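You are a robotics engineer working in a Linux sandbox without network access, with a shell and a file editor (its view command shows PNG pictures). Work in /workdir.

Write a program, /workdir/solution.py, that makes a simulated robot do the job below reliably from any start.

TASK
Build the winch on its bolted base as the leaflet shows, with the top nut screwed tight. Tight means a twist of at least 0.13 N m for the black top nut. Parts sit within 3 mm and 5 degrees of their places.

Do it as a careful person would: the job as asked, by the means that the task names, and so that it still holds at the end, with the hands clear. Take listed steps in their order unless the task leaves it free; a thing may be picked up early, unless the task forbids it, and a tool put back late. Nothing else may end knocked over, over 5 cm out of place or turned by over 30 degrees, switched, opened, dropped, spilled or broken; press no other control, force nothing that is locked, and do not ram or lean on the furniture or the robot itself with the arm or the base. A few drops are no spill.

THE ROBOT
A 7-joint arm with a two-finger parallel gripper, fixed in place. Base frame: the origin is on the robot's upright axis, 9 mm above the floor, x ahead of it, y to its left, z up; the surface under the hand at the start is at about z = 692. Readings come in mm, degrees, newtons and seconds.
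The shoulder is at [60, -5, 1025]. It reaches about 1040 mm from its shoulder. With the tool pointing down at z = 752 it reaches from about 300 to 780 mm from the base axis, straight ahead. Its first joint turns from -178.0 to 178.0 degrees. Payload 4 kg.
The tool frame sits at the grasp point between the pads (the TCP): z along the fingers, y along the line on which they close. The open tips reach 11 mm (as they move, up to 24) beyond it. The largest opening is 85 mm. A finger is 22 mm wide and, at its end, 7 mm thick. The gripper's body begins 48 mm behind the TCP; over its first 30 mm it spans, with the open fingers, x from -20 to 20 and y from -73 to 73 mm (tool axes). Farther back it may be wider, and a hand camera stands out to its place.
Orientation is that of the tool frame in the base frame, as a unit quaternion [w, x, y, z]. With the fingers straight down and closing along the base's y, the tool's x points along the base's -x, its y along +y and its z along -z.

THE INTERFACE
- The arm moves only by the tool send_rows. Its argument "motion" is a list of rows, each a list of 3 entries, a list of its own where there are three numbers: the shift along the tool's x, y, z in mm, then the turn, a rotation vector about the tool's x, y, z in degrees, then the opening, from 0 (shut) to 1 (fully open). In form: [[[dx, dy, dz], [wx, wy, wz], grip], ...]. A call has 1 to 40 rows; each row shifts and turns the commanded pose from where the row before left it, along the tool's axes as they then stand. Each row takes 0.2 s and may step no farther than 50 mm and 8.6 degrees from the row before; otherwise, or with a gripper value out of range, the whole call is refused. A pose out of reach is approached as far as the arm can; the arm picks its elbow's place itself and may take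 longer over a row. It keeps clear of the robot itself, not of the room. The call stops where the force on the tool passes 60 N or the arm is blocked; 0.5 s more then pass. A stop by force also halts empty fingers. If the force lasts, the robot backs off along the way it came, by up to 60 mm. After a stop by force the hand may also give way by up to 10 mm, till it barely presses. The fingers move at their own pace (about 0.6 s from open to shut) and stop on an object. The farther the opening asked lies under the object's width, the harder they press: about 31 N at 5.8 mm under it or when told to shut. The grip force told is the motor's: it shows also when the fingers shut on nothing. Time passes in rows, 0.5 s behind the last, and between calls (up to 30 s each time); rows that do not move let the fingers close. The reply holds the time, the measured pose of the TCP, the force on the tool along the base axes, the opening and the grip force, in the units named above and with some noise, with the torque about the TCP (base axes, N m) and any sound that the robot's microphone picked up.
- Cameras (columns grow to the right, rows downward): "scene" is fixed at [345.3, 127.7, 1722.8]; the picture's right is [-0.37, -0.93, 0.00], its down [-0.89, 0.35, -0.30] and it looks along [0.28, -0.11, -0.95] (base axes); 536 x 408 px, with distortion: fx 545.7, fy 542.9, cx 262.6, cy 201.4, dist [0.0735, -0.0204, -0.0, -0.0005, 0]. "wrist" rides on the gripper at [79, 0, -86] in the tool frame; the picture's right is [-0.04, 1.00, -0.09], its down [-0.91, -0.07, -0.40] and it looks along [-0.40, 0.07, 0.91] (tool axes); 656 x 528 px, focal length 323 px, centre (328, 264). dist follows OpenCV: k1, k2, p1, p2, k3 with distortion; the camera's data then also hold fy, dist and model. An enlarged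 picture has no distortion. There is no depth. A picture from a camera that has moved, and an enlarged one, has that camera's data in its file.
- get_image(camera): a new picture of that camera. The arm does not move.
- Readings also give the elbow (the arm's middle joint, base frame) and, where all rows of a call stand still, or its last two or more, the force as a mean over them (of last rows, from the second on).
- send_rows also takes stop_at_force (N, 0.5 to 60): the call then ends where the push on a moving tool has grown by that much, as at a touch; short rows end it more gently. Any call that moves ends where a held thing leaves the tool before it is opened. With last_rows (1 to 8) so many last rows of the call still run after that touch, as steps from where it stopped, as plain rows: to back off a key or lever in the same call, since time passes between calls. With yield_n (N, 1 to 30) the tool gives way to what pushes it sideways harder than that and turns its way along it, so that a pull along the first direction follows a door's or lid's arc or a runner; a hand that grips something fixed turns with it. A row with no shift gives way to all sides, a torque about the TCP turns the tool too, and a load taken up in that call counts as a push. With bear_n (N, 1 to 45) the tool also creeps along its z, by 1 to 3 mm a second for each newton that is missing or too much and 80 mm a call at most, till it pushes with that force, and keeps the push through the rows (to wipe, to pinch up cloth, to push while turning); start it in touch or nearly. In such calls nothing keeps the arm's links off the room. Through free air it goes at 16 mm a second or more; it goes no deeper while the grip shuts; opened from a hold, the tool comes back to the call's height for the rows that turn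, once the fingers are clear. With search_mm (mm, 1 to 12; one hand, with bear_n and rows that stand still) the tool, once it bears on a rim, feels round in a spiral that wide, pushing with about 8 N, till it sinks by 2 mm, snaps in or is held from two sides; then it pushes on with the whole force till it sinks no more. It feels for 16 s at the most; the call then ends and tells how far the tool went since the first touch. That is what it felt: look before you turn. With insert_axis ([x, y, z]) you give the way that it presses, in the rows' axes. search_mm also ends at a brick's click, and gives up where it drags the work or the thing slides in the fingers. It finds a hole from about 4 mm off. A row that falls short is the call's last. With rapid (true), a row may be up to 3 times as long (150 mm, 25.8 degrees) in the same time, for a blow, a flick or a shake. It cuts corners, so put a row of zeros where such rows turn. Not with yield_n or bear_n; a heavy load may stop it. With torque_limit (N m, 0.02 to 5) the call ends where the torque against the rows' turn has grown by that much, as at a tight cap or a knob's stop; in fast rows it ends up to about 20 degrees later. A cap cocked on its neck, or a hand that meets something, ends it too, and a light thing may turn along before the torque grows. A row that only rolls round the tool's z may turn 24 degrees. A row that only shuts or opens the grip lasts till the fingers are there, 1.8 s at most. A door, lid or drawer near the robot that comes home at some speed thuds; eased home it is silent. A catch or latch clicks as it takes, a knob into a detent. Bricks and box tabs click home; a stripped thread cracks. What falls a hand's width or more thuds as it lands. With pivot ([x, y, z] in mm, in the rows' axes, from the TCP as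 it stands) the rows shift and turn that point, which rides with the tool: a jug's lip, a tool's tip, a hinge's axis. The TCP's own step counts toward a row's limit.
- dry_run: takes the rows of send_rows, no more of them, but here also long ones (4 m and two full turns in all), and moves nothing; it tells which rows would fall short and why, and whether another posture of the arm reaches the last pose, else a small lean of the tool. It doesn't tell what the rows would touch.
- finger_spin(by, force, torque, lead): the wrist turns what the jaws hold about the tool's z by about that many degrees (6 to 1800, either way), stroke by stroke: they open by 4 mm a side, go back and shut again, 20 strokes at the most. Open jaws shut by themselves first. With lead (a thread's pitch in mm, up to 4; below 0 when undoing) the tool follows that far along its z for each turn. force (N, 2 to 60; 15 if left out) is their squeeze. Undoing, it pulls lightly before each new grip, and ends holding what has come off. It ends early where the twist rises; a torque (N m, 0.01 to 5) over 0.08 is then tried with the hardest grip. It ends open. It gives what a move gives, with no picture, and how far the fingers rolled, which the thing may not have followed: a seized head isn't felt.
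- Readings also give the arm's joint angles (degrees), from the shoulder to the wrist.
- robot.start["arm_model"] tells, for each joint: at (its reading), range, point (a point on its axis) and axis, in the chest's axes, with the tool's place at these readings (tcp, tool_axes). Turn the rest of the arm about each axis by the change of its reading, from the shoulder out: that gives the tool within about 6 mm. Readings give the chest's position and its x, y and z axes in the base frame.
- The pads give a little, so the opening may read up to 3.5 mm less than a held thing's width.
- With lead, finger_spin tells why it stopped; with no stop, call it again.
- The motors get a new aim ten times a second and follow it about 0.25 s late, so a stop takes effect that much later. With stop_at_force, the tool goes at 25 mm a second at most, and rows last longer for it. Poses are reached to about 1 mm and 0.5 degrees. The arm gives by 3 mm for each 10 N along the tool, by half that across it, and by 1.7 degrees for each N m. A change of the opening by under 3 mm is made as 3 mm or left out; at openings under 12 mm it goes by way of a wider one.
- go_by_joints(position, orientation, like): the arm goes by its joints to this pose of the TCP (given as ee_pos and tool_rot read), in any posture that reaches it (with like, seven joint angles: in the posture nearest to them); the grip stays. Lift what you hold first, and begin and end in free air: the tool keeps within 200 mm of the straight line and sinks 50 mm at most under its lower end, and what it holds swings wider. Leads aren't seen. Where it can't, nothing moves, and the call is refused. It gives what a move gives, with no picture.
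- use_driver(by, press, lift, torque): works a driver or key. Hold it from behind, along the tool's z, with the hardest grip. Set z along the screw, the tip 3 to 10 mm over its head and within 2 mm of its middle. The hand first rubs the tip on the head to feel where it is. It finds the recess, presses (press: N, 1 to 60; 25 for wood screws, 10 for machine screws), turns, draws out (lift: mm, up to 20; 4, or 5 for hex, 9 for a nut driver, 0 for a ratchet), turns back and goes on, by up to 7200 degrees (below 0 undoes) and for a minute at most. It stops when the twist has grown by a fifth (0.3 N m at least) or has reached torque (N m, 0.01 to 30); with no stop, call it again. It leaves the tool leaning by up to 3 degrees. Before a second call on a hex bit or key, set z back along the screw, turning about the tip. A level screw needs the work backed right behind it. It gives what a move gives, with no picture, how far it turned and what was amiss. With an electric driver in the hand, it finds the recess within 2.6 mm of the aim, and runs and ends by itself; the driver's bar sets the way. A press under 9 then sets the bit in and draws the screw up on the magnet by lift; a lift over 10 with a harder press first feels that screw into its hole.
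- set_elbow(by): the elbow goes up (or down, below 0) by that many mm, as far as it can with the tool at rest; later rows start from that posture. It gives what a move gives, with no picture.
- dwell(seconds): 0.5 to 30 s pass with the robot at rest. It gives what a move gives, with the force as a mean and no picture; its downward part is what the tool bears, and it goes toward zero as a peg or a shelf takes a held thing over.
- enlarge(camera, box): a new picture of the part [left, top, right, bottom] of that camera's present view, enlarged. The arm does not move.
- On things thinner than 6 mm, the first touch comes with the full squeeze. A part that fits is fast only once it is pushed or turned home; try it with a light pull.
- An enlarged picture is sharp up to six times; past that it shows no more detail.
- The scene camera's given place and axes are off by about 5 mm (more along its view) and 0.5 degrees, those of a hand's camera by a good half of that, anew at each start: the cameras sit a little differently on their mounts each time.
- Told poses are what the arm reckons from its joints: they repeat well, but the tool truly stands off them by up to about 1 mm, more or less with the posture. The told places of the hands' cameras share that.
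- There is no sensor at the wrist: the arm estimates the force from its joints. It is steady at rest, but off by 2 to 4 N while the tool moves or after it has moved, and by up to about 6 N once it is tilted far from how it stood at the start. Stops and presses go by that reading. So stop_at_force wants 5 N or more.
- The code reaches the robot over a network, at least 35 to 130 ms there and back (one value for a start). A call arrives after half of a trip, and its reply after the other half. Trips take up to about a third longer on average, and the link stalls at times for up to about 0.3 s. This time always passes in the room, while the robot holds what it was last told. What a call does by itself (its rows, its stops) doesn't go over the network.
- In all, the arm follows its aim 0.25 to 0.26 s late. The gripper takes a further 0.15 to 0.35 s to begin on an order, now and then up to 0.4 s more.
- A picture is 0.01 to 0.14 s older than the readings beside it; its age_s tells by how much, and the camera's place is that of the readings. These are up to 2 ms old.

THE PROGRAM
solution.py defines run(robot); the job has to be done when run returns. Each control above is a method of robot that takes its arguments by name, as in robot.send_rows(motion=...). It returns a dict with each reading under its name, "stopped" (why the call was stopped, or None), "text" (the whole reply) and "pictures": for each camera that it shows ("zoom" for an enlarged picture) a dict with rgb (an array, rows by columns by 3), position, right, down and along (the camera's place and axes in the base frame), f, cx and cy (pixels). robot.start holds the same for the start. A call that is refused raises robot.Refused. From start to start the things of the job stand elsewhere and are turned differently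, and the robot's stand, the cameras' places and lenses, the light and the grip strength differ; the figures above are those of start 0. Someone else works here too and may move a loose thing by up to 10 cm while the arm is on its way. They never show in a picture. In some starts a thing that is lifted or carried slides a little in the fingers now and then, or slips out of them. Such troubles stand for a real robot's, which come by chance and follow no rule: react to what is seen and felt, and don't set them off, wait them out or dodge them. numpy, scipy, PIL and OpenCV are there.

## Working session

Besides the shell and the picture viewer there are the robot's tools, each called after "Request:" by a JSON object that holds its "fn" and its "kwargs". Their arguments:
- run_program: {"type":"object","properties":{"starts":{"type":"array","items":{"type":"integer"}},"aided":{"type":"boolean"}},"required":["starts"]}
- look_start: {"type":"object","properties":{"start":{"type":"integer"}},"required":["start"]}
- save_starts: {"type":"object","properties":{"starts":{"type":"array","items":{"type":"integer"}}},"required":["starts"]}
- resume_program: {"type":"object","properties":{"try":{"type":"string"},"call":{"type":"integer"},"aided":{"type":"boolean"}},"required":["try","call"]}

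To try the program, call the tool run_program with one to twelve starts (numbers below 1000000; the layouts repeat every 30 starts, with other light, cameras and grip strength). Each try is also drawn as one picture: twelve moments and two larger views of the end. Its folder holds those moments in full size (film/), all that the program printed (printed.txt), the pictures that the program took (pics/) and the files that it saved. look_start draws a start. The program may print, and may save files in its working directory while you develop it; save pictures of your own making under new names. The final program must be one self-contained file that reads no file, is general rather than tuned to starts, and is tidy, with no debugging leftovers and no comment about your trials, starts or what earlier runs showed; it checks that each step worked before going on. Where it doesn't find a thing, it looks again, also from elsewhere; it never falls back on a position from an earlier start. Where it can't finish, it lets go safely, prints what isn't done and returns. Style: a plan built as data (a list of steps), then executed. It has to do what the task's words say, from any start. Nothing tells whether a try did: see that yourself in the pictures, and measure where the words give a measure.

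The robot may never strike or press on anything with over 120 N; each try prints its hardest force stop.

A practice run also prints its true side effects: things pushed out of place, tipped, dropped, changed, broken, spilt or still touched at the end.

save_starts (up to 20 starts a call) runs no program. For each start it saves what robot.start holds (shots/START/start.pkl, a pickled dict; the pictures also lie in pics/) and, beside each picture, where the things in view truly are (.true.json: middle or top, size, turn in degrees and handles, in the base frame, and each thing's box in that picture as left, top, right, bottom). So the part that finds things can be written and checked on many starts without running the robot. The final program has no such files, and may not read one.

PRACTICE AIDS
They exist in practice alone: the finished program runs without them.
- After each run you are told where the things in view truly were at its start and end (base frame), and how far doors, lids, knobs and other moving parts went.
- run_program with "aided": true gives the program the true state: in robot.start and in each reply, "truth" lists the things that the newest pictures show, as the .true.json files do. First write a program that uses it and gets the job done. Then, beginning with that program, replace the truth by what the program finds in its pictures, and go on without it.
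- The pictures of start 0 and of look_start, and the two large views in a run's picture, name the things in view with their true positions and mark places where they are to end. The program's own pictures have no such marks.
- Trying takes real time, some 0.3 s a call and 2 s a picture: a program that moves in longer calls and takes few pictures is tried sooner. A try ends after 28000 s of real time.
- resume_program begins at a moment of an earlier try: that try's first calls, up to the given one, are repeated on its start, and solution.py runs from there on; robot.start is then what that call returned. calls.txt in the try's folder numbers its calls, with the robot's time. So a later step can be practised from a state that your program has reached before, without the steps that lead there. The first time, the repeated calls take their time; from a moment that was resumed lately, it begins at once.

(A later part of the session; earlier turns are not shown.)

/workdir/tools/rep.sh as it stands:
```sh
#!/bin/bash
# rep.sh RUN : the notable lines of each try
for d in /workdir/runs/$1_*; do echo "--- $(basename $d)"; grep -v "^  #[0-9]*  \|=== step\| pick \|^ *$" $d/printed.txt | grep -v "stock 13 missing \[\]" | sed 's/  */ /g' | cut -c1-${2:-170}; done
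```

Request:
{"fn": "run_program", "kwargs": {"starts": [61,64,66,68,70,79]}}

```text
start 61: the program ran to its end; ended at 946 s after 521 calls; force stops 0; side effects: none; picture: runs/036_start61/film.png
truly, at the start (base frame, mm): brass gear middle [188.0, -331.0, 705.0], turned -159.0 degrees; brass gear middle [357.0, -634.0, 705.0], turned 81.0 degrees; white thrust washer middle [-154.0, -364.0, 720.0], turned 170.0 degrees; roller bearing middle [68.0, -340.0, 707.0], turned 92.0 degrees; roller bearing middle [-183.0, -553.0, 707.0], turned 111.0 degrees; blue spacer middle [-100.0, -500.0, 704.0], turned 8.0 degrees; winch drum middle [146.0, -528.0, 727.0], turned 157.0 degrees; black lower jaw middle [-321.0, -536.0, 706.0], turned -1.0 degrees; red stripper ring middle [289.0, -367.0, 704.0], turned -24.0 degrees; silver upper jaw middle [330.0, -498.0, 705.0], turned 87.0 degrees; feeder arm middle [-108.0, -638.0, 704.0], turned 71.0 degrees; winch spindle middle [-166.0, -596.0, 737.0], turned -73.0 degrees; black top nut middle [275.0, -567.0, 706.0], turned -160.0 degrees; bottle cap middle [466.0, -324.0, 877.0], turned -29.0 degrees; vinegar bottle middle [466.0, -324.0, 791.0], turned -29.0 degrees
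truly, at the end (base frame, mm): winch drum middle [-1.0, -506.0, 748.0], turned 143.0 degrees; black lower jaw middle [-1.0, -506.0, 782.0], turned 29.0 degrees; red stripper ring middle [0.0, -506.0, 783.0], turned -56.0 degrees; silver upper jaw middle [-1.0, -505.0, 794.0], turned 66.0 degrees; feeder arm middle [-12.0, -504.0, 794.0], turned 175.0 degrees; winch spindle middle [-1.0, -506.0, 793.0], turned -57.0 degrees; black top nut middle [-1.0, -505.0, 814.0], turned -5.0 degrees; winch leaflet middle [-14.0, -773.0, 814.0], turned 176.0 degrees; bottle cap middle [466.0, -324.0, 877.0], turned -29.0 degrees; wooden parts holder middle [-220.0, -345.0, 719.0], turned 164.0 degrees
                                                                                                                                                                                                                                                                                                                                                                                                                                                                                                                                                                                                                                                                                                                                                                                                                                                                                                                                                                                                                                                                                                                                                                                                                                                                                                                                                                                                                                                                                                                                                                                                                                                                                                                                                                  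                                                                                                                                                                                                                                                                                                                                                                                                                                                                                                                                                                                                                                                                                                                                                                                                         
real 1133 s, cpu 162 s

start 64: the program ran to its end; ended at 823 s after 425 calls; force stops 0; side effects: none; picture: runs/036_start64/film.png
truly, at the start (base frame, mm): brass gear middle [415.0, 138.0, 706.0], turned 80.0 degrees; brass gear middle [469.0, 13.0, 706.0], turned -78.0 degrees; white thrust washer middle [595.0, -7.0, 721.0], turned 115.0 degrees; roller bearing middle [843.0, 7.0, 708.0], turned -58.0 degrees; roller bearing middle [357.0, 298.0, 708.0], turned -6.0 degrees; blue spacer middle [421.0, 291.0, 705.0], turned 137.0 degrees; winch drum middle [667.0, 322.0, 728.0], turned -63.0 degrees; black lower jaw middle [705.0, -65.0, 707.0], turned -82.0 degrees; red stripper ring middle [734.0, -137.0, 705.0], turned 42.0 degrees; silver upper jaw middle [584.0, 409.0, 706.0], turned 95.0 degrees; feeder arm middle [500.0, -147.0, 705.0], turned -156.0 degrees; winch spindle middle [628.0, -230.0, 738.0], turned -123.0 degrees; black top nut middle [483.0,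 192.0, 707.0], turned -79.0 degrees; wooden parts holder middle [612.0, -81.0, 720.0], turned -77.0 degrees
truly, at the end (base frame, mm): winch drum middle [603.0, 134.0, 748.0], turned -78.0 degrees; black lower jaw middle [603.0, 134.0, 781.0], turned -67.0 degrees; silver upper jaw middle [602.0, 135.0, 793.0], turned 65.0 degrees; feeder arm middle [606.0, 122.0, 793.0], turned -77.0 degrees; winch spindle middle [603.0, 134.0, 793.0], turned -92.0 degrees; black top nut middle [603.0, 134.0, 813.0], turned -51.0 degrees; wooden parts holder middle [612.0, -81.0, 720.0], turned -77.0 degrees; winch leaflet middle [863.0, 254.0, 823.0], turned -78.0 degrees; bottle cap middle [928.0, -166.0, 888.0], turned -150.0 degrees
                                                                                                                                                                                                                                                                                                                                                                                                                                                                                                                                                                                                                                                                                                                                                                                                                                                                                                                                                                                                                                                                                                                                                                                                                                                                                                                                                                                                                                                                                                                                                                                                                                                                                                                           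                                                                                                                                                                                                                                                                                                                                                                                                                                                                                                                                                                                                                                                                                                                                                                                                                                                
real 1004 s, cpu 141 s

start 66: the program ran to its end; ended at 1150 s after 650 calls; force stops 0; side effects: none; picture: runs/036_start66/film.png
truly, at the start (base frame, mm): brass gear middle [442.0, 192.0, 824.0], turned -67.0 degrees; brass gear middle [439.0, -86.0, 824.0], turned -129.0 degrees; white thrust washer middle [527.0, -148.0, 841.0], turned -100.0 degrees; roller bearing middle [507.0, 148.0, 826.0], turned -97.0 degrees; roller bearing middle [392.0, 255.0, 826.0], turned -156.0 degrees; blue spacer middle [465.0, 367.0, 823.0], turned -27.0 degrees; winch drum middle [641.0, 307.0, 849.0], turned 119.0 degrees; black lower jaw middle [692.0, -239.0, 825.0], turned 155.0 degrees; red stripper ring middle [523.0, 253.0, 822.0], turned -180.0 degrees; silver upper jaw middle [739.0, -71.0, 824.0], turned -64.0 degrees; feeder arm middle [565.0, -253.0, 827.0], turned -85.0 degrees; winch spindle middle [801.0, -247.0, 861.0],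 turned 65.0 degrees; black top nut middle [565.0, 439.0, 825.0], turned 167.0 degrees
truly, at the end (base frame, mm): winch drum middle [586.0, 29.0, 872.0], turned 89.0 degrees; black lower jaw middle [585.0, 30.0, 912.0], turned 169.0 degrees; silver upper jaw middle [586.0, 30.0, 925.0], turned -64.0 degrees; feeder arm middle [589.0, 16.0, 925.0], turned -77.0 degrees; winch spindle middle [586.0, 30.0, 925.0], turned 80.0 degrees; black top nut middle [585.0, 30.0, 948.0], turned -105.0 degrees; winch leaflet middle [924.0, 95.0, 960.0], turned -79.0 degrees
                                                                                                                                                                                                                                                                                                                                                                                                                                                                                                                                                                                                                                                                                                                                                                                                                                                                                                                                                                                                                                                                                                                                                                                                                                                                                                                                                                                                                                                                                                                                                                                                                                                                                                                                                                                                                                                                                                 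                                                                                                                                                                                                                                                                                                                                                                                                                                                                                                                                                                                                                                                                          
real 1317 s, cpu 192 s

start 68: the program ran to its end; ended at 1020 s after 549 calls; force stops 0; side effects: none; picture: runs/036_start68/film.png
truly, at the start (base frame, mm): brass gear middle [574.0, 358.0, 778.0], turned 27.0 degrees; brass gear middle [574.0, 249.0, 778.0], turned -97.0 degrees; white thrust washer middle [482.0, -34.0, 794.0], turned -64.0 degrees; roller bearing middle [672.0, 282.0, 780.0], turned -39.0 degrees; roller bearing middle [494.0, 73.0, 780.0], turned 4.0 degrees; blue spacer middle [779.0, 110.0, 777.0], turned 5.0 degrees; winch drum middle [682.0, 406.0, 802.0], turned 7.0 degrees; black lower jaw middle [467.0, 228.0, 779.0], turned 3.0 degrees; red stripper ring middle [786.0, 216.0, 776.0], turned -137.0 degrees; silver upper jaw middle [720.0, -109.0, 778.0], turned 39.0 degrees; feeder arm middle [627.0, 54.0, 789.0], turned 173.0 degrees; winch spindle middle [553.0, -171.0, 825.0], turned 49.0 degrees; black top nut middle [396.0, 453.0, 778.0], turned 49.0 degrees; bottle cap middle [329.0, 302.0, 973.0], turned 78.0 degrees; vinegar bottle middle [329.0, 302.0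, 875.0], turned 78.0 degrees
truly, at the end (base frame, mm): winch drum middle [644.0, 141.0, 824.0], turned -9.0 degrees; black lower jaw middle [644.0, 141.0, 861.0], turned -12.0 degrees; silver upper jaw middle [644.0, 141.0, 875.0], turned 70.0 degrees; feeder arm middle [645.0, 127.0, 875.0], turned -81.0 degrees; winch spindle middle [644.0, 141.0, 874.0], turned 79.0 degrees; black top nut middle [643.0, 141.0, 896.0], turned 138.0 degrees; wooden parts holder middle [516.0, -117.0, 793.0], turned -68.0 degrees; bottle cap middle [329.0, 302.0, 973.0], turned 78.0 degrees; vinegar bottle middle [329.0, 302.0, 875.0], turned 78.0 degrees; winch leaflet middle [977.0, 200.0, 906.0], turned -80.0 degrees
                                                                                                                                                                                                                                                                                                                                                                                                                                                                                                                                                                                                                                                                                                                                                                                                                                                                                                                                                                                                                                                                                                                                                                                                                                                                                                                                                                                                                                                                                                                                                                                                                                                                                                                                            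                                                                                                                                                                                                                                                                                                                                                                                                                                                                                                                                                                                                                                                                                                                                                                                                                               
real 1341 s, cpu 315 s

start 70: the program ran to its end; ended at 870 s after 439 calls; force stops 0; side effects: none; picture: runs/036_start70/film.png
truly, at the start (base frame, mm): brass gear middle [568.0, 196.0, 739.0], turned 163.0 degrees; brass gear middle [683.0, -66.0, 739.0], turned 93.0 degrees; white thrust washer middle [499.0, -207.0, 753.0], turned -84.0 degrees; roller bearing middle [515.0, 210.0, 741.0], turned 165.0 degrees; roller bearing middle [506.0, 108.0, 741.0], turned -170.0 degrees; blue spacer middle [728.0, 165.0, 738.0], turned 51.0 degrees; winch drum middle [647.0, 76.0, 760.0], turned -110.0 degrees; black lower jaw middle [291.0, -218.0, 740.0], turned 106.0 degrees; red stripper ring middle [694.0, -139.0, 737.0], turned -92.0 degrees; silver upper jaw middle [668.0, -240.0, 739.0], turned -103.0 degrees; feeder arm middle [555.0, -427.0, 738.0], turned 105.0 degrees; winch spindle middle [579.0, -257.0, 770.0], turned -169.0 degrees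; black top nut middle [340.0, 96.0, 739.0], turned 15.0 degrees; bottle cap middle [405.0, -6.0, 917.0], turned -21.0 degrees; vinegar bottle middle [405.0, -6.0, 828.0], turned -21.0 degrees
truly, at the end (base frame, mm): winch drum middle [576.0, -79.0, 780.0], turned -125.0 degrees; black lower jaw middle [575.0, -79.0, 814.0], turned 133.0 degrees; silver upper jaw middle [575.0, -79.0, 826.0], turned -103.0 degrees; feeder arm middle [573.0, -92.0, 826.0], turned -98.0 degrees; winch spindle middle [575.0, -79.0, 825.0], turned -154.0 degrees; black top nut middle [575.0, -79.0, 845.0], turned -14.0 degrees; bottle cap middle [405.0, -6.0, 917.0], turned -21.0 degrees; vinegar bottle middle [405.0, -6.0, 828.0], turned -21.0 degrees; wooden parts holder middle [474.0, -287.0, 752.0], turned -108.0 degrees; winch leaflet middle [870.0, -133.0, 867.0], turned -95.0 degrees
                                                                                                                                                                                                                                                                                                                                                                                                                                                                                                                                                                                                                                                                                                                                                                                                                                                                                                                                                                                                                                                                                                                                                                                                                                                                                                                                                                                                                                                                                                                                                                 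                                                                                                                                                                                                                                                                                                                                                                                                                                                                                                                                                                                                                                                                                                                                                                                                                                                                                                                                                                                                          
real 1063 s, cpu 151 s

start 79: the program ran to its end; ended at 1383 s after 866 calls; force stops 0; side effects: none; picture: runs/036_start79/film.png
truly, at the start (base frame, mm): brass gear middle [536.0, 451.0, 683.0], turned 156.0 degrees; brass gear middle [427.0, 87.0, 683.0], turned -167.0 degrees; white thrust washer middle [501.0, 33.0, 697.0], turned -84.0 degrees; roller bearing middle [428.0, 373.0, 685.0], turned 95.0 degrees; roller bearing middle [326.0, 388.0, 685.0], turned -109.0 degrees; blue spacer middle [648.0, 191.0, 682.0], turned 113.0 degrees; winch drum middle [606.0, 357.0, 705.0], turned -81.0 degrees; black lower jaw middle [443.0, 269.0, 684.0], turned 2.0 degrees; red stripper ring middle [667.0, 107.0, 682.0], turned 39.0 degrees; silver upper jaw middle [673.0, -145.0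, 683.0], turned -119.0 degrees; feeder arm middle [483.0, 167.0, 690.0], turned -136.0 degrees; winch spindle middle [612.0, -180.0, 714.0], turned -152.0 degrees; black top nut middle [513.0, 373.0, 684.0], turned -66.0 degrees; wooden parts holder middle [494.0, -40.0, 696.0], turned -96.0 degrees
truly, at the end (base frame, mm): winch drum middle [553.0, 159.0, 724.0], turned -96.0 degrees; black lower jaw middle [554.0, 159.0, 757.0], turned -13.0 degrees; silver upper jaw middle [554.0, 159.0, 769.0], turned 6.0 degrees; feeder arm middle [555.0, 147.0, 769.0], turned -85.0 degrees; winch spindle middle [554.0, 158.0, 769.0], turned -122.0 degrees; black top nut middle [554.0, 159.0, 788.0], turned -135.0 degrees; wooden parts holder middle [494.0, -40.0, 696.0], turned -96.0 degrees; winch leaflet middle [844.0, 191.0, 797.0], turned -83.0 degrees
                                                                                                                                                                                                                                                                                                                                                                                                                                                                                                                                                                                                                                                                                                                                                                                                                                                                                                                                                                                                                                                                                                                                                                                                                                                                                                                                                                                                                                                                                                                                                                                          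                                                                                                                                                                                                                                                                                                                                                                                                                                                                                                                                                                                                                                                                                                                                                                                                                                                                                                                                                                                 
real 1574 s, cpu 262 s
```

```bash
cd /workdir && tools/rep.sh 036 | cut -c1-200 | head -120; for s in 61 64 66 68 70 79; do echo $s; tail -2 runs/036_start$s/printed.txt | cut -c1-150; done
```

```text
--- 036_start61
 #61 base [-3.000e-01 -5.051e+02 6.996e+02] [0.88 0.88 0.975] yaw 175.2
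 #93 moved []
 #126 stock 12 missing []
 #343 ['stopped in row 4: the held thing left the tool; the commanded pose is now the measured one']
put on the upper jaw: the hand didn't arrive: stopped in row 4: the held thing left the tool; the commanded pose is now the measured one
 #381 stock 4 missing []
 #386 moved []
The winch is built and its top nut is tight.
real 1133 s, cpu 162 s 
--- 036_start64
 #59 base [602.4 134.6 700.3] [0.965 0.965 0.964] yaw -76.3
The winch is built and its top nut is tight.
real 1004 s, cpu 141 s 
--- 036_start66
 #55 base [585.4 28. 817.7] [1.089 1.089 1.119] yaw -79.2
 #69 ['stopped in row 8: the held thing left the tool; the commanded pose is now the measured one']
put a gear on the left pin: the hand didn't arrive: stopped in row 8: the held thing left the tool; the commanded pose is now the measured one
 #121 ['stopped in row 7: the held thing left the tool; the commanded pose is now the measured one']
put a gear on the left pin: the hand didn't arrive: stopped in row 7: the held thing left the tool; the commanded pose is now the measured one
 #164 moved ['roller bearing']
 #372 ['stopped in row 6: the held thing left the tool; the commanded pose is now the measured one']
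put on the stripper ring: the red stripper ring isn't in the fingers
 #410 stock 5 missing []
put on the feeder arm: the feeder arm has moved
 #483 ['stopped in row 1: the held thing left the tool; the commanded pose is now the measured one']
put on the feeder arm: the feeder arm isn't in the fingers
 #521 stock 3 missing []
The winch is built and its top nut is tight.
real 1317 s, cpu 192 s 
--- 036_start68
 #33 stock 11 missing ['red stripper ring', 'feeder arm']
 #56 base [643.3 141.8 770.6] [1.145 1.145 1.073] yaw -79.9
 #56 stock 11 missing ['red stripper ring', 'feeder arm']
 #89 stock 12 missing ['feeder arm']
 #120 stock 12 missing ['feeder arm']
 #401 stock 2 missing ['feeder arm']
 #432 stock 3 missing []
The winch is built and its top nut is tight.
real 1341 s, cpu 315 s 
--- 036_start70
 #59 base [575.2 -78.9 732.5] [1.047 1.047 0.96 ] yaw -97.4
The winch is built and its top nut is tight.
real 1063 s, cpu 151 s 
--- 036_start79
 #33 stock 12 missing ['feeder arm']
 #60 base [553.4 158.4 677.9] [0.945 0.945 0.949] yaw -84.0
 #60 stock 12 missing ['feeder arm']
 #99 park feeder arm
 #119 parked lean 18 low 1.3
 #358 ['stopped in row 11: the held thing left the tool; the commanded pose is now the measured one']
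put on the upper jaw: the hand didn't arrive: stopped in row 11: the held thing left the tool; the commanded pose is now the measured one
 #396 stock 3 missing ['silver upper jaw']
 #427 stock 4 missing []
 #432 park silver upper jaw
 #452 parked lean 175 low -1.0
 #484 stock 3 missing ['silver upper jaw']
 #515 stock 4 missing []
 #520 park silver upper jaw
 #534 ['stopped in row 9: the held thing left the tool; the commanded pose is now the measured one']
put on the upper jaw: the hand didn't arrive: stopped in row 9: the held thing left the tool; the commanded pose is now the measured one
 #573 stock 3 missing ['silver upper jaw']
 #605 stock 4 missing []
 #610 park silver upper jaw
 #632 parked lean 75 low 12.0
 #664 stock 4 missing []
 #702 ['stopped in row 6: the held thing left the tool; the commanded pose is now the measured one']
put on the feeder arm: the hand didn't arrive: stopped in row 6: the held thing left the tool; the commanded pose is now the measured one
 #740 stock 3 missing []
The winch is built and its top nut is tight.
real 1574 s, cpu 262 s 
61
                                                                                                                                                      
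real 1133 s, cpu 162 s 
64
                                                                                                                                                      
real 1004 s, cpu 141 s 
66
                                                                                                                                                      
real 1317 s, cpu 192 s 
68
                                                                                                                                                      
real 1341 s, cpu 315 s 
70
                                                                                                                                                      
real 1063 s, cpu 151 s 
79
                                                                                                                                                      
real 1574 s, cpu 262 s 
```

```bash
cd /workdir; cat tools/show.py tools/stock.py tmp/t54.py tools/bench.py; cat src/parts/35_find.py
```

```text
"""show.py RUN i j k ... : pictures of these calls with the bench's things drawn -> tmp/a.png"""
import sys; sys.path[:0]=['/workdir/tools']
from offl import *
KINDS={k.name:k for k in ALL+[BASE,HOLDER,LEAFLET]}
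def th(t): return t and Thing(KINDS[t[0]],Pose(t[1],t[2]),t[3])
def snap(o,i):
    b=o.log[i][2]['bench']; o.errors[:]=errors_of(b)
    things=[th(t) for t in [b['base'],b['holder'],*b['loose'],*b['fitted']] if t]
    held=th(b['held']); held=held and held.at(o.stance(i).tool@held.pose)
    return things,held
if __name__=='__main__':
    ims=[]; o=None
    for a in sys.argv[1:]:
        if 'start' in a: o=Offline(a); continue
        plain=a.endswith('p'); i=min(o.close+o.sharp,key=lambda j:abs(j-int(a.rstrip('p')))); things,held=snap(o,i); v=o.view(i)
        im=overlay(v,[] if plain else things+([held] if held else []),out=int(os.environ.get('S',420))); cv2.putText(im,f"{i} {o.log[i][2]['by'][2]}",(3,12),0,0.45,(0,255,255),1); ims.append(im)
    mont(ims,'/workdir/tmp/a.png',int(os.environ.get('C',3)))
"""stock.py RUN k [odd] : redo take_stock on the k-th survey (6 views), with the bench as it was just after"""
import sys; sys.path[:0]=['/workdir/tools']
from show import *
def survey(run,k):
    o=Offline(run); idx=o.sharp[6*k:6*k+6]; vs=o.views(idx)
    j=next((i for i in o.close if i>idx[-1] and 'calibrate' not in o.log[i][2]['by']),idx[-1]); snap(o,j); b=o.log[j][2]['bench']
    return o,vs,b
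if __name__=='__main__':
    o,vs,b=survey(sys.argv[1],int(sys.argv[2])); base=th(b['base']); fitted=list(map(th,b['fitted'])); kinds=list(ALL)
    for f in fitted: kinds.remove(f.kind)
    t=time.time(); chart=Chart(base.pose.p,vs); known=[base,th(b['holder']),th(b['leaflet'])]+fitted
    found=find_parts(kinds,chart,base.scale,known,len(sys.argv)>3); print('%.0f s'%(time.time()-t))
    for v,x in sorted(find_parts.seen,key=lambda e:-e[0]):
        if v>.42: print('*' if x in found else ' ',short(x.kind),'%.2f'%v,(x.pose.p-UP*base.pose.p[2]).round(1),'lean %.0f low %.1f'%(x.pose.lean,x.bounds[0][2]-base.pose.p[2]))
import sys; sys.path[:0]=['/workdir/tools']
from stock import *
run=sys.argv[1]; kind=globals()[sys.argv[2]]
for k in map(int,sys.argv[3:]):
    o,vs,b=survey(run,k); base=th(b['base']); t=time.time()
    loose=[x for x in map(th,b['loose']) if x.kind is not kind]
    known=[base,th(b['holder']),th(b['leaflet'])]+list(map(th,b['fitted']))+loose
    chart=Chart(base.pose.p,vs); found=find_parts([kind],chart,base.scale,known,True)
    print(k,'%.0f s'%(time.time()-t),[('*' if x in found else '','%.2f'%v,x.place([0,0,5]).round().tolist(),round(x.pose.lean)) for v,x in sorted(find_parts.seen,key=lambda e:-e[0])[:3]],flush=True)
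import resource; print('rss',resource.getrusage(0).ru_maxrss//1024)
"""bench_at(run, i): the Bench as it was at picture call i (clutter from the last survey before)"""
import sys; sys.path[:0]=['/workdir/tools']
from show import *
def bench_at(run,i):
    o=Offline(run); i=min(o.close+o.wide,key=lambda j:abs(j-i)); snap(o,i); s=o.log[i][2]['bench']
    class R: pass
    r=R(); r.start=dict(o.state(i),arm_model=o.model); w=o.wide[0]; r.start['pictures']={'wrist':rgb(o.log[w][2]['pictures']['wrist'])}
    b=Bench(r,ALL); b.bracket=tool_of(o.state(w)).inverse()@b.lens.told; b.arm.errors[:]=o.errors
    b.base,b.holder,b.leaflet,b.held=(th(s[k]) for k in ('base','holder','leaflet','held')); b.loose=list(map(th,s['loose'])); b.fitted=list(map(th,s['fitted']))
    b.ceiling=b.table+310
    idx=[j for j in o.sharp if j<i][-6:]; j=next(j for j in o.close if j>idx[-1] and 'calibrate' not in o.log[j][2]['by']); s2=o.log[j][2]['bench']
    b.chart=Chart(b.base.pose.p,o.views(idx)); b.clutter=Clutter(b.chart,[t for t in (b.base,b.holder,b.leaflet) if t]+list(map(th,s2['loose']+s2['fitted'])))
    return o,b


# ---------------------------------------------------------------- finding the things

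SEAT_PLAY = 2.7  # how far from its seat a part may be seen


class Chart:
    """The table round a place as the views show it from above, in square cells."""
    CELL, COUNT = 3.0, 480

    def __init__(self, middle, views, bare_before=False):
        self.origin = middle - np.array([1, 1, 0]) * self.CELL * self.COUNT / 2
        self.views = views
        bare, seen = (next(self.shares(colour, [0])) > 0 for colour in ("table", "any"))
        table = ndimage.binary_opening(bare | bare_before & ~seen, iterations=2)
        patches, _ = ndimage.label(table)
        self.table = patches == np.bincount(patches[table], minlength=2).argmax()
        self.extent = self.hull(np.argwhere(self.table))
        self.open_ground = ndimage.binary_fill_holes(ndimage.binary_closing(self.table, iterations=14))

    def hull(self, cells):
        corners = cv2.convexHull(cells[:, ::-1].astype(np.int32))
        return cv2.fillConvexPoly(np.zeros(self.table.shape, np.uint8), corners, 1) > 0

    def cells(self, points):
        return np.clip(np.rint((points - self.origin)[..., :2] / self.CELL), 0, self.COUNT - 1).astype(int)

    def places(self, mask, height=0.0):
        return raised(np.argwhere(mask) * self.CELL, height) + self.origin

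    def shares(self, colour, heights, but=()):
        """At each height, the share of the views that see this colour above each cell, these things aside."""
        marks = [(1 - view.fingers) << (view.colours[colour] & ~view.cover(but)) for view in self.views]
        for height in heights:
            votes = np.zeros((2, self.COUNT, self.COUNT), np.float32)
            for view, mark in zip(self.views, marks):
                lens = np.array([[view.focal, 0, view.centre[0]], [0, view.focal, view.centre[1]], [0, 0, 1]])
                plane = np.transpose([[0, self.CELL, 0], [self.CELL, 0, 0], self.origin + UP * height - view.camera.p])
                seen = cv2.warpPerspective(mark, lens @ view.camera.R.T @ plane, votes.shape[1:],
                                           flags=cv2.INTER_NEAREST | cv2.WARP_INVERSE_MAP)
                votes += [seen == 2, seen > 0]
            yield votes[0] / np.maximum(votes[1], 1)

    def footprint(self, things, margin):
        covered = np.any([self.hull(self.cells(thing.outline)) for thing in things], 0)
        return ndimage.distance_transform_edt(~covered) * self.CELL <= margin


class Clutter:
    """Whatever else stands on and round the table: the space through which no view sees bare table."""
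    LAYER, TALLEST = 9.0, 270.0

    def __init__(self, chart, things):
        known = chart.footprint(things, 12)
        feet = ndimage.binary_opening(chart.extent & ~chart.table & ~known, iterations=2)
        heights, overhang = feet * self.LAYER, ndimage.distance_transform_edt(~feet) * chart.CELL < 20
        levels = np.arange(self.LAYER, self.TALLEST / 1.15, self.LAYER)
        for level, bare in zip(levels, chart.shares("table", levels)):
            borne = ndimage.maximum_filter(heights, 3) > max(level - 30, 0)
            heights[overhang & borne & (bare == 0)] = level + self.LAYER
        heights *= 1.15
        heights[~chart.hull(np.vstack([np.argwhere(chart.table), chart.cells(SHOULDER)])) & ~known] = self.TALLEST
        block = int(self.LAYER / chart.CELL)
        heights = ndimage.maximum_filter(heights, block)[::block, ::block]
        free = heights[..., None] <= np.arange(0, 1.5 * self.TALLEST, self.LAYER)
        self.field = np.float32(ndimage.distance_transform_edt(free) - 0.5) * self.LAYER
        self.origin = chart.origin
        patches, count = ndimage.label(ndimage.binary_erosion(feet & chart.open_ground, iterations=4))
        self.feet = [chart.places(patches == patch + 1) for patch in range(count)]
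        self.inner_table = chart.places(ndimage.binary_erosion(chart.open_ground, iterations=30))[::23]

    def distance(self, points):
        cells = np.moveaxis((points - self.origin) / self.LAYER, -1, 0)
        return ndimage.map_coordinates(self.field, cells, order=1, mode="nearest")

    def has_moved(self, view):
        """Whether the view shows bare table where something stood."""
        return any((view.shows(foot) & view.look_up(view.colours["table"], foot)).mean() > 0.8
                   for foot in self.feet if len(foot) > 40)


def upright(place, yaw=0.0):
    return Pose(place, turn([0, 0, yaw]))


def find_base(views, levels):
    """The base, with its x along the pins to the robot's right; its disc is sought at these levels."""
    (pixel, _), view = max(((view.widest_wood(), view) for view in views), key=lambda patch: patch[0][1])
    around = grid(steps(24, 4), steps(24, 4), [-DISC_TOP])
    shifts = np.concatenate([view.hit(pixel, level) + around for level in levels])
    disc = best_match([Thing(DISC, Pose([0, 0, 0]), (s, s, 1)) for s in np.arange(0.78, 1.26, 0.03)], shifts, views, 5)
    nearby = grid(steps(4, 2), steps(4, 2), steps(6, 3))
    right = azimuth(disc.pose.p) - 90
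    base = best_match([Thing(BASE, upright(disc.pose.p, right + yaw), disc.scale) for yaw in steps(45, 3)],
                      nearby, views, 4)
    post = best_match([Thing(POST, base.pose.shifted(UP * DISC_TOP * (1 - s)), base.scale * [1, 1, s])
                       for s in np.arange(0.78, 1.36, 0.03)], nearby * [1, 1, 0], views, 4)
    base = fit(Thing(BASE, base.pose.at_height(post.pose.p[2]), post.scale), views,
               slack(yaw=3, scale=0.05, mount=1), reaches=(5, 3, 2, 1.2))
    turns = [base.at(upright(base.pose.p, right + (base.pose.yaw + by - right + 90) % 180 - 90)) for by in (0, 90)]
    return best_match(turns, np.zeros((1, 3)), views, 2)


def find_leaflet(views, base):
    """The leaflet, which leans behind the base and whose rim is lighter than the table beside it."""
    def rim(inward, sides):
        foot = [[0.5 * inward, inward, z] for z in steps(150, 10)]
        return foot + [[x, 2 * x, side * (215 - inward)] for x in range(3, 70, 3) for side in sides]

    def contrast(leaflet, shifts, sides):
        inside, outside, beyond = (leaflet.place(rim(inward, sides)) + shifts[:, None] for inward in (2, -2, -8))
        count = 0
        for view in views:
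            paper, *table = (view.look_up(view.rgb[..., 0], points) for points in (inside, outside, beyond))
            bare = view.look_up(view.colours["table"], beyond)
            count += (view.shows(beyond) * (paper > 1.2 * np.maximum(*table)) * (1 + bare)).sum(1)
        return count

    turned = [Thing(LEAFLET, Pose(base.pose.p, turn([0, 0, base.pose.yaw + 90 + yaw]) @ turn([90, 0, 0])), (1, 1, 1))
              for yaw in steps(12, 0.5)]
    card = best_of(turned, np.outer(np.arange(140, 320), base.pose.R[:, 1]), partial(contrast, sides=()))
    sized = [Thing(LEAFLET, card.pose, scale) for scale in grid([1], np.arange(0.86, 1.2, 0.04), np.arange(0.84, 1.2, 0.01))]
    return best_of(sized, np.outer(steps(100, 2), card.pose.R[:, 2]), partial(contrast, sides=(-1, 1)))


def find_holder(chart, base):
    wood = (next(chart.shares("wood", [PLATE_TOP])) > 0.5) & chart.extent & ~chart.footprint([base], 6)
    wood = ndimage.binary_opening(ndimage.binary_fill_holes(wood), iterations=5)
    patches, count = ndimage.label(wood)
    found = []
    for patch in np.argsort(-np.bincount(patches[wood], minlength=1))[:min(count, 3)]:
        places = chart.places(patches == patch)
        along = heading(np.linalg.eigh(np.cov(places[:, :2].T))[1][:, 1])
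        variants = [Thing(HOLDER, upright(places.mean(0), along + end + yaw), base.scale)
                    for end in (0, 180) for yaw in steps(8, 2)]
        shifts = grid(steps(48, 3), steps(12, 3), [0]) @ turn([0, 0, along]).T
        holder = fit(best_match(variants, shifts, chart.views, 3), chart.views, slack((5, 5, 0), yaw=3))
        found.append((support(holder, chart.views), holder))
    share, holder = max(found, key=lambda entry: entry[0], default=(0.0, None))
    return holder if share > 0.2 else None


def attitudes(kind, odd):
    """The ways a part usually lies, or the odd ones: propped on something, toppled or upside down."""
    def every(yaw_step, *pitches, then=([0, 0, 0],)):
        return [turn([0, 0, yaw]) @ turn([0, pitch, 0]) @ turn(last)
                for yaw, pitch, last in product(range(0, 360, yaw_step), pitches, then) if pitch != 90 or yaw < 180]

    if kind is FEEDER:
        return every(12, 0, -34, 180) + every(10, 14, then=([90, 0, 0], [-90, 0, 0])) if odd else every(12, -18)
    if not odd:
        return [turn([0, 0, yaw]) for yaw in ((0, 5.6, 11.2, 16.9) if kind is GEAR else (0,))]
    if kind is SPINDLE:
        return every(5, 85)
    if kind is GEAR:
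        return every(40, 14, 30, 50, then=(0 * UP, 11.2 * UP)) + every(10, 90, then=(0 * UP, 11.2 * UP))
    toppled = every(360, 180) if kind in (DRUM, LOWER_JAW, UPPER_JAW) else every(15, 90)
    return every(45, 12, 26) + every(20, 45, 67) + toppled


def loose_slack(kind):
    return slack(lean=15, yaw=10 if kind in (GEAR, FEEDER) else 0)


def likely_tops(kind, chart, scale, known, odd):
    """Where the colours allow the top of such a part, in clusters, the likeliest first."""
    radius, face = kind.face[0] * scale[0] / chart.CELL, kind.face[1] * scale[2]
    ring = np.float32(np.abs(np.hypot(*np.meshgrid(steps(radius + 1, 1), steps(radius + 1, 1))) - radius) < 0.6)
    greys = ("dark", "bright")
    alike = [thing for thing in known if thing.kind.colour in (greys if kind.colour in greys else (kind.colour,))]
    heights = np.arange(0 if odd else face, 48 if odd and kind is SPINDLE else face + 36 + 9 * odd, 3)
    odds = np.array([cv2.filter2D(share, -1, ring / ring.sum()) * chart.open_ground
                     for share in chart.shares(kind.colour, heights, alike)])
    likely = odds > (0.2 if odd else 0.3)
    clusters, count = ndimage.label(ndimage.binary_dilation(likely.any(0), iterations=2))
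    ranks = np.argsort(ndimage.maximum(odds.max(0), clusters, np.arange(count + 1))[1:])[::-1] + 1
    return [np.vstack([chart.places(layer & (clusters == cluster), height) for layer, height in zip(likely, heights)])
            for cluster in ranks[:12]]


def merit(thing, views, others):
    """How surely the views show this part at its pose."""
    return support(thing, views, others) * min(1.0, 0.4 + colour_share(thing, thing.kind.colour, views, others))


def views_of(thing, views, others):
    return [view for view in views if view.shows(thing.face(), others).mean() > 0.7]


def is_gone(thing, views, others):
    views = views_of(thing, views, others)
    return bool(views) and support(thing, views, others, play=2.0) < 0.25


def sightings(kind, chart, scale, known, odd):
    """The likeliest parts of this kind among what the known things leave unexplained, each with its merit."""
    between_cells = grid((0, 0.5), (0, 0.5), [0]) * chart.CELL if kind is GEAR and not odd else [0]
    variants = [Thing(kind, Pose(shift - axes[:, 2] * kind.face[1] * scale[2], axes), scale)
                for axes in attitudes(kind, odd) for shift in between_cells]
    peaks = []
    for tops in likely_tops(kind, chart, scale, known, odd):
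        scores = np.array([match(variant, tops, chart.views, 3) for variant in variants])
        for _ in range(2):
            variant, top = np.unravel_index(scores.argmax(), scores.shape)
            peaks.append((scores.max(), variants[variant].at(variants[variant].pose.shifted(tops[top]))))
            scores[:, length((tops - tops[top])[:, :2]) < 20] = 0
    for score, thing in sorted(peaks, key=lambda peak: -peak[0])[:5]:
        if score > 0.08:
            thing = fit(thing, chart.views, loose_slack(kind), reaches=(3, 2, 1.2))
            if len(views_of(thing, chart.views, known)) >= 2:
                yield merit(thing, chart.views, known), thing


def may_rest(thing, table, others):
    """Whether the part lies on the table or on one of the other things, and is inside none of them."""
    height = thing.bounds[0][2] - table
    propped = min(other.distance(thing.outline).min() for other in others) < 3
    steady = thing.kind is FEEDER or abs((thing.pose.lean + 45) % 90 - 45) < 10
    inside = any(np.median(other.distance(thing.face(-1.5))) < 2.5 for other in others if other.kind.grip)
    return height > -3 and not inside and (propped or steady and height < 3)


def find_parts(kinds, chart, scale, known, odd):
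    """As many of these parts as the views show; the surest sightings are settled first."""
    missing, found, seen = list(kinds), [], []
    rounds = [(False, (False,), 0.6), (False, (True,), 0.55), (True, (False, True) if odd else (), 0.4)]
    rounds += [(True, (), 0.3)] * odd
    for oddly, feeder, least_merit in rounds:
        for kind in {kind.name: kind for kind in missing if (kind is FEEDER) in feeder}.values():
            seen += sightings(kind, chart, scale, known + found, oddly)
        for value, thing in sorted(seen, key=lambda entry: -entry[0]):
            if value > least_merit and thing.kind in missing and may_rest(thing, chart.origin[2], known + found):
                missing.remove(thing.kind)
                found.append(thing)
    find_parts.seen = seen  #DBG
    dbg("  merits", [(t.kind.name[-8:], round(float(v), 2), round(t.pose.lean)) for v, t in seen if t in found and (v < 0.62 or t.pose.lean > 25)], "false", [(t.kind.name[-8:], round(float(v), 2)) for v, t in seen if v > 0.33 and all(length(t.pose.p - o.pose.p) > 25 for o in found)])  #DBG
    return found


def best_fit(plain, odd, views, freedom, others=(), least=0.4):
    """The best fit that keeps the lean of a plain start, unless a free one is clearly better; None if all are poor."""
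    kept = [fit(start, views, freedom * (slack((0, 0, 0), lean=1) == 0), others) for start in plain]
    free = [fit(start, views, freedom, others) for start in kept[:1] + odd]
    shares = np.array([support(thing, views, others, play=0.4) for thing in kept + free])
    best = np.argmax(shares + [0.13 * (thing in kept) for thing in kept + free])
    dbg("  fit", (kept + free)[best].kind.name[-12:], shares.round(2), best, (kept + free)[best].pose.p.round(1).tolist(), "lean %.1f" % (kept + free)[best].pose.lean)  #DBG
    return (kept + free)[best] if shares[best] > least else None


def pivoted(part, spin):
    return part.at(Pose(part.top, spin) @ part.pose.shifted(-part.top))


def fit_loose(part, views, others):
    """The loose part near where it is thought to be; None if the views don't show it."""
    tips, spins = steps(12 * (part.pose.lean > 22), 6), steps(25 * (part.kind is FEEDER or part.pose.lean > 22), 5)
    turned = [pivoted(part, turn(by)) for by in (*grid(tips, tips, [0]), *grid([0], [0], spins))]
    starts = [part, best_match(turned, grid(steps(10, 1), steps(10, 1), steps(8, 2)), views, 2, others)]
    level = [pivoted(start, swing(start.pose.R[:, 2], UP)) for start in starts if part.pose.lean < 10]
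    return best_fit(level, starts[bool(level):], views, loose_slack(part.kind), others)


def fit_on_guide(seat, mouth, views, others, least):
    """The part on its seat or caught anywhere above it, up to the height mouth; None if the views don't show it."""
    spins = steps(10, 5) if seat.kind is GEAR else steps(180, 6) if seat.kind is FEEDER else [0]
    variants = [seat.at(seat.pose @ upright([0, 0, 0], spin)) for spin in spins]
    heights = np.arange(0, mouth + 6 - seat.pose.p[2])
    level = [best_match(variants, np.outer(rises, UP), views, 2, others) for rises in ([0], heights)]
    leaning = [pivoted(level[0], turn(polar(lean, yaw))) for lean in (7, 18, 29) for yaw in range(0, 360, 45)]
    cocked = best_match(leaning, grid(steps(14, 2), steps(14, 2), heights[::3]), views, 3, others)
    part = best_fit(level, [cocked], views, loose_slack(seat.kind) / 2, others, least)
    return part if part and part.pose.p[2] > seat.pose.p[2] - SEAT_PLAY else None


def centred(pose, planned):
    """A part's pose in the tool frame once the pads have squared it between them."""
    axis = pose.R[:, 2]
    return Pose([pose.p[0], planned.p[1], pose.p[2]], swing(axis, axis * [1, 0, 1]) @ pose.R)


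def fit_held(part, view):
    """The part as it sits in the fingers, where it may have slid or swung; None if the view doesn't show it."""
    tool = view.stance.tool
    slides = grid(steps(10, 0.7), [0], steps(10, 0.7)) @ tool.R.T
    pad = tool.apply(grid(steps(PAD_HALF_WIDTH, 2), [part.width / 2 - 1], tip_reach(part.width) - np.arange(0, 30, 2)))
    apart = part.distance(pad - slides[:, None]).min(1)
    slides = slides[apart < max(apart.min(), 0) + 1]
    swings = [pivoted(part, turn(tool.R[:, 1] * angle)) for angle in steps(24, 4)]
    slid, swung = (best_match(variants, slides, [view], 1.5) for variants in ([part], swings))
    return best_fit([part, slid], [swung], [view], loose_slack(part.kind) / 3, least=0.3)
```

View /workdir/runs/036_start68/film.png

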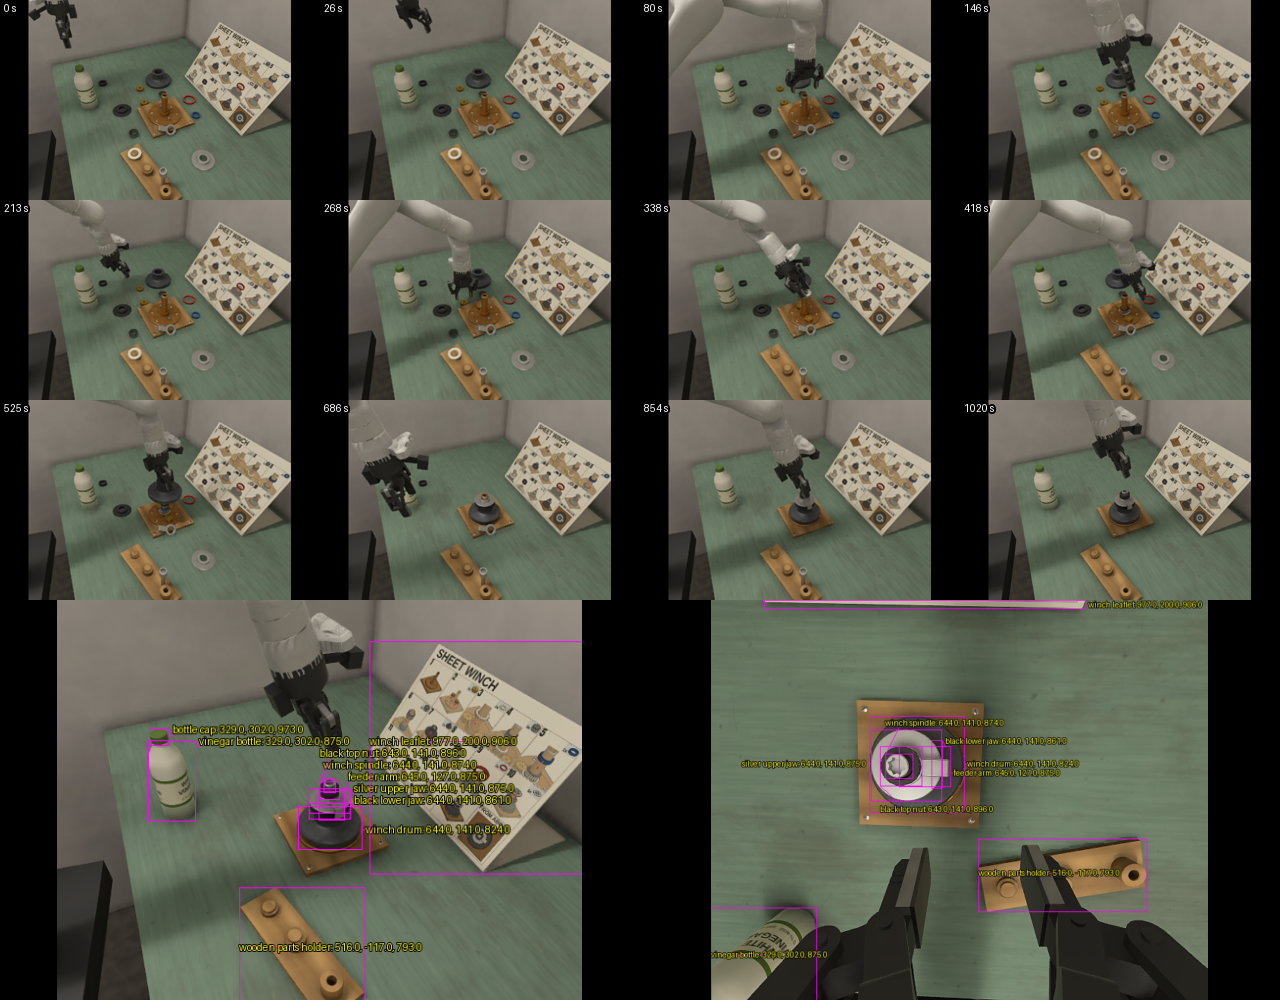

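```bash
cd /workdir && export OMP_NUM_THREADS=1 OPENBLAS_NUM_THREADS=1; grep -a -n "merits\|stock" runs/036_start68/printed.txt | cut -c1-260; grep -a "fit feeder" runs/036_start68/printed.txt | cut -c1-200; timeout 300 python3 tmp/t54.py 036_start68 FEEDER 0 1 2
```

```text
2:  #33   merits [('pper jaw', 0.6, 1), (' spindle', 0.6, 0)] false []
3:  #33 stock 11 missing ['red stripper ring', 'feeder arm']
5:  #56   merits [(' bearing', 0.62, 2), ('pper jaw', 0.6, 0), (' spindle', 0.56, 0)] false [('eder arm', 0.36)]
6:  #56 stock 11 missing ['red stripper ring', 'feeder arm']
7:  #89   merits [] false []
8:  #89 stock 12 missing ['feeder arm']
9:  #120   merits [] false []
10:  #120 stock 12 missing ['feeder arm']
103:  #401   merits [] false []
104:  #401 stock 2 missing ['feeder arm']
105:  #432   merits [('eder arm', 0.32, 27)] false []
106:  #432 stock 3 missing []
  #437   fit feeder arm [0.38 0.46] 1 [641.7, 49.5, 785.2] lean 37.9
  #447   fit feeder arm [0.41 0.4  0.81 0.75] 2 [642.4, 141.5, 909.1] lean 11.5
  #449   fit feeder arm [0.86 0.86 0.85 0.85] 0 [642.9, 142.6, 907.2] lean 0.2
  #458   fit feeder arm [0.8  0.8  0.79 0.77] 0 [643.0, 141.7, 879.9] lean 0.0
0 62 s [('*', '0.36', [643.0, 43.0, 791.0], 28), ('', '0.28', [642.0, 47.0, 782.0], 168), ('', '0.23', [614.0, 53.0, 797.0], 91)]
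1 54 s [('', '0.28', [875.0, 163.0, 786.0], 101), ('', '0.25', [642.0, 47.0, 788.0], 27), ('', '0.15', [612.0, 60.0, 792.0], 13)]
2 68 s [('', '0.25', [643.0, 47.0, 785.0], 20), ('', '0.25', [643.0, 47.0, 787.0], 6), ('', '0.20', [614.0, 52.0, 800.0], 96)]
rss 420
```

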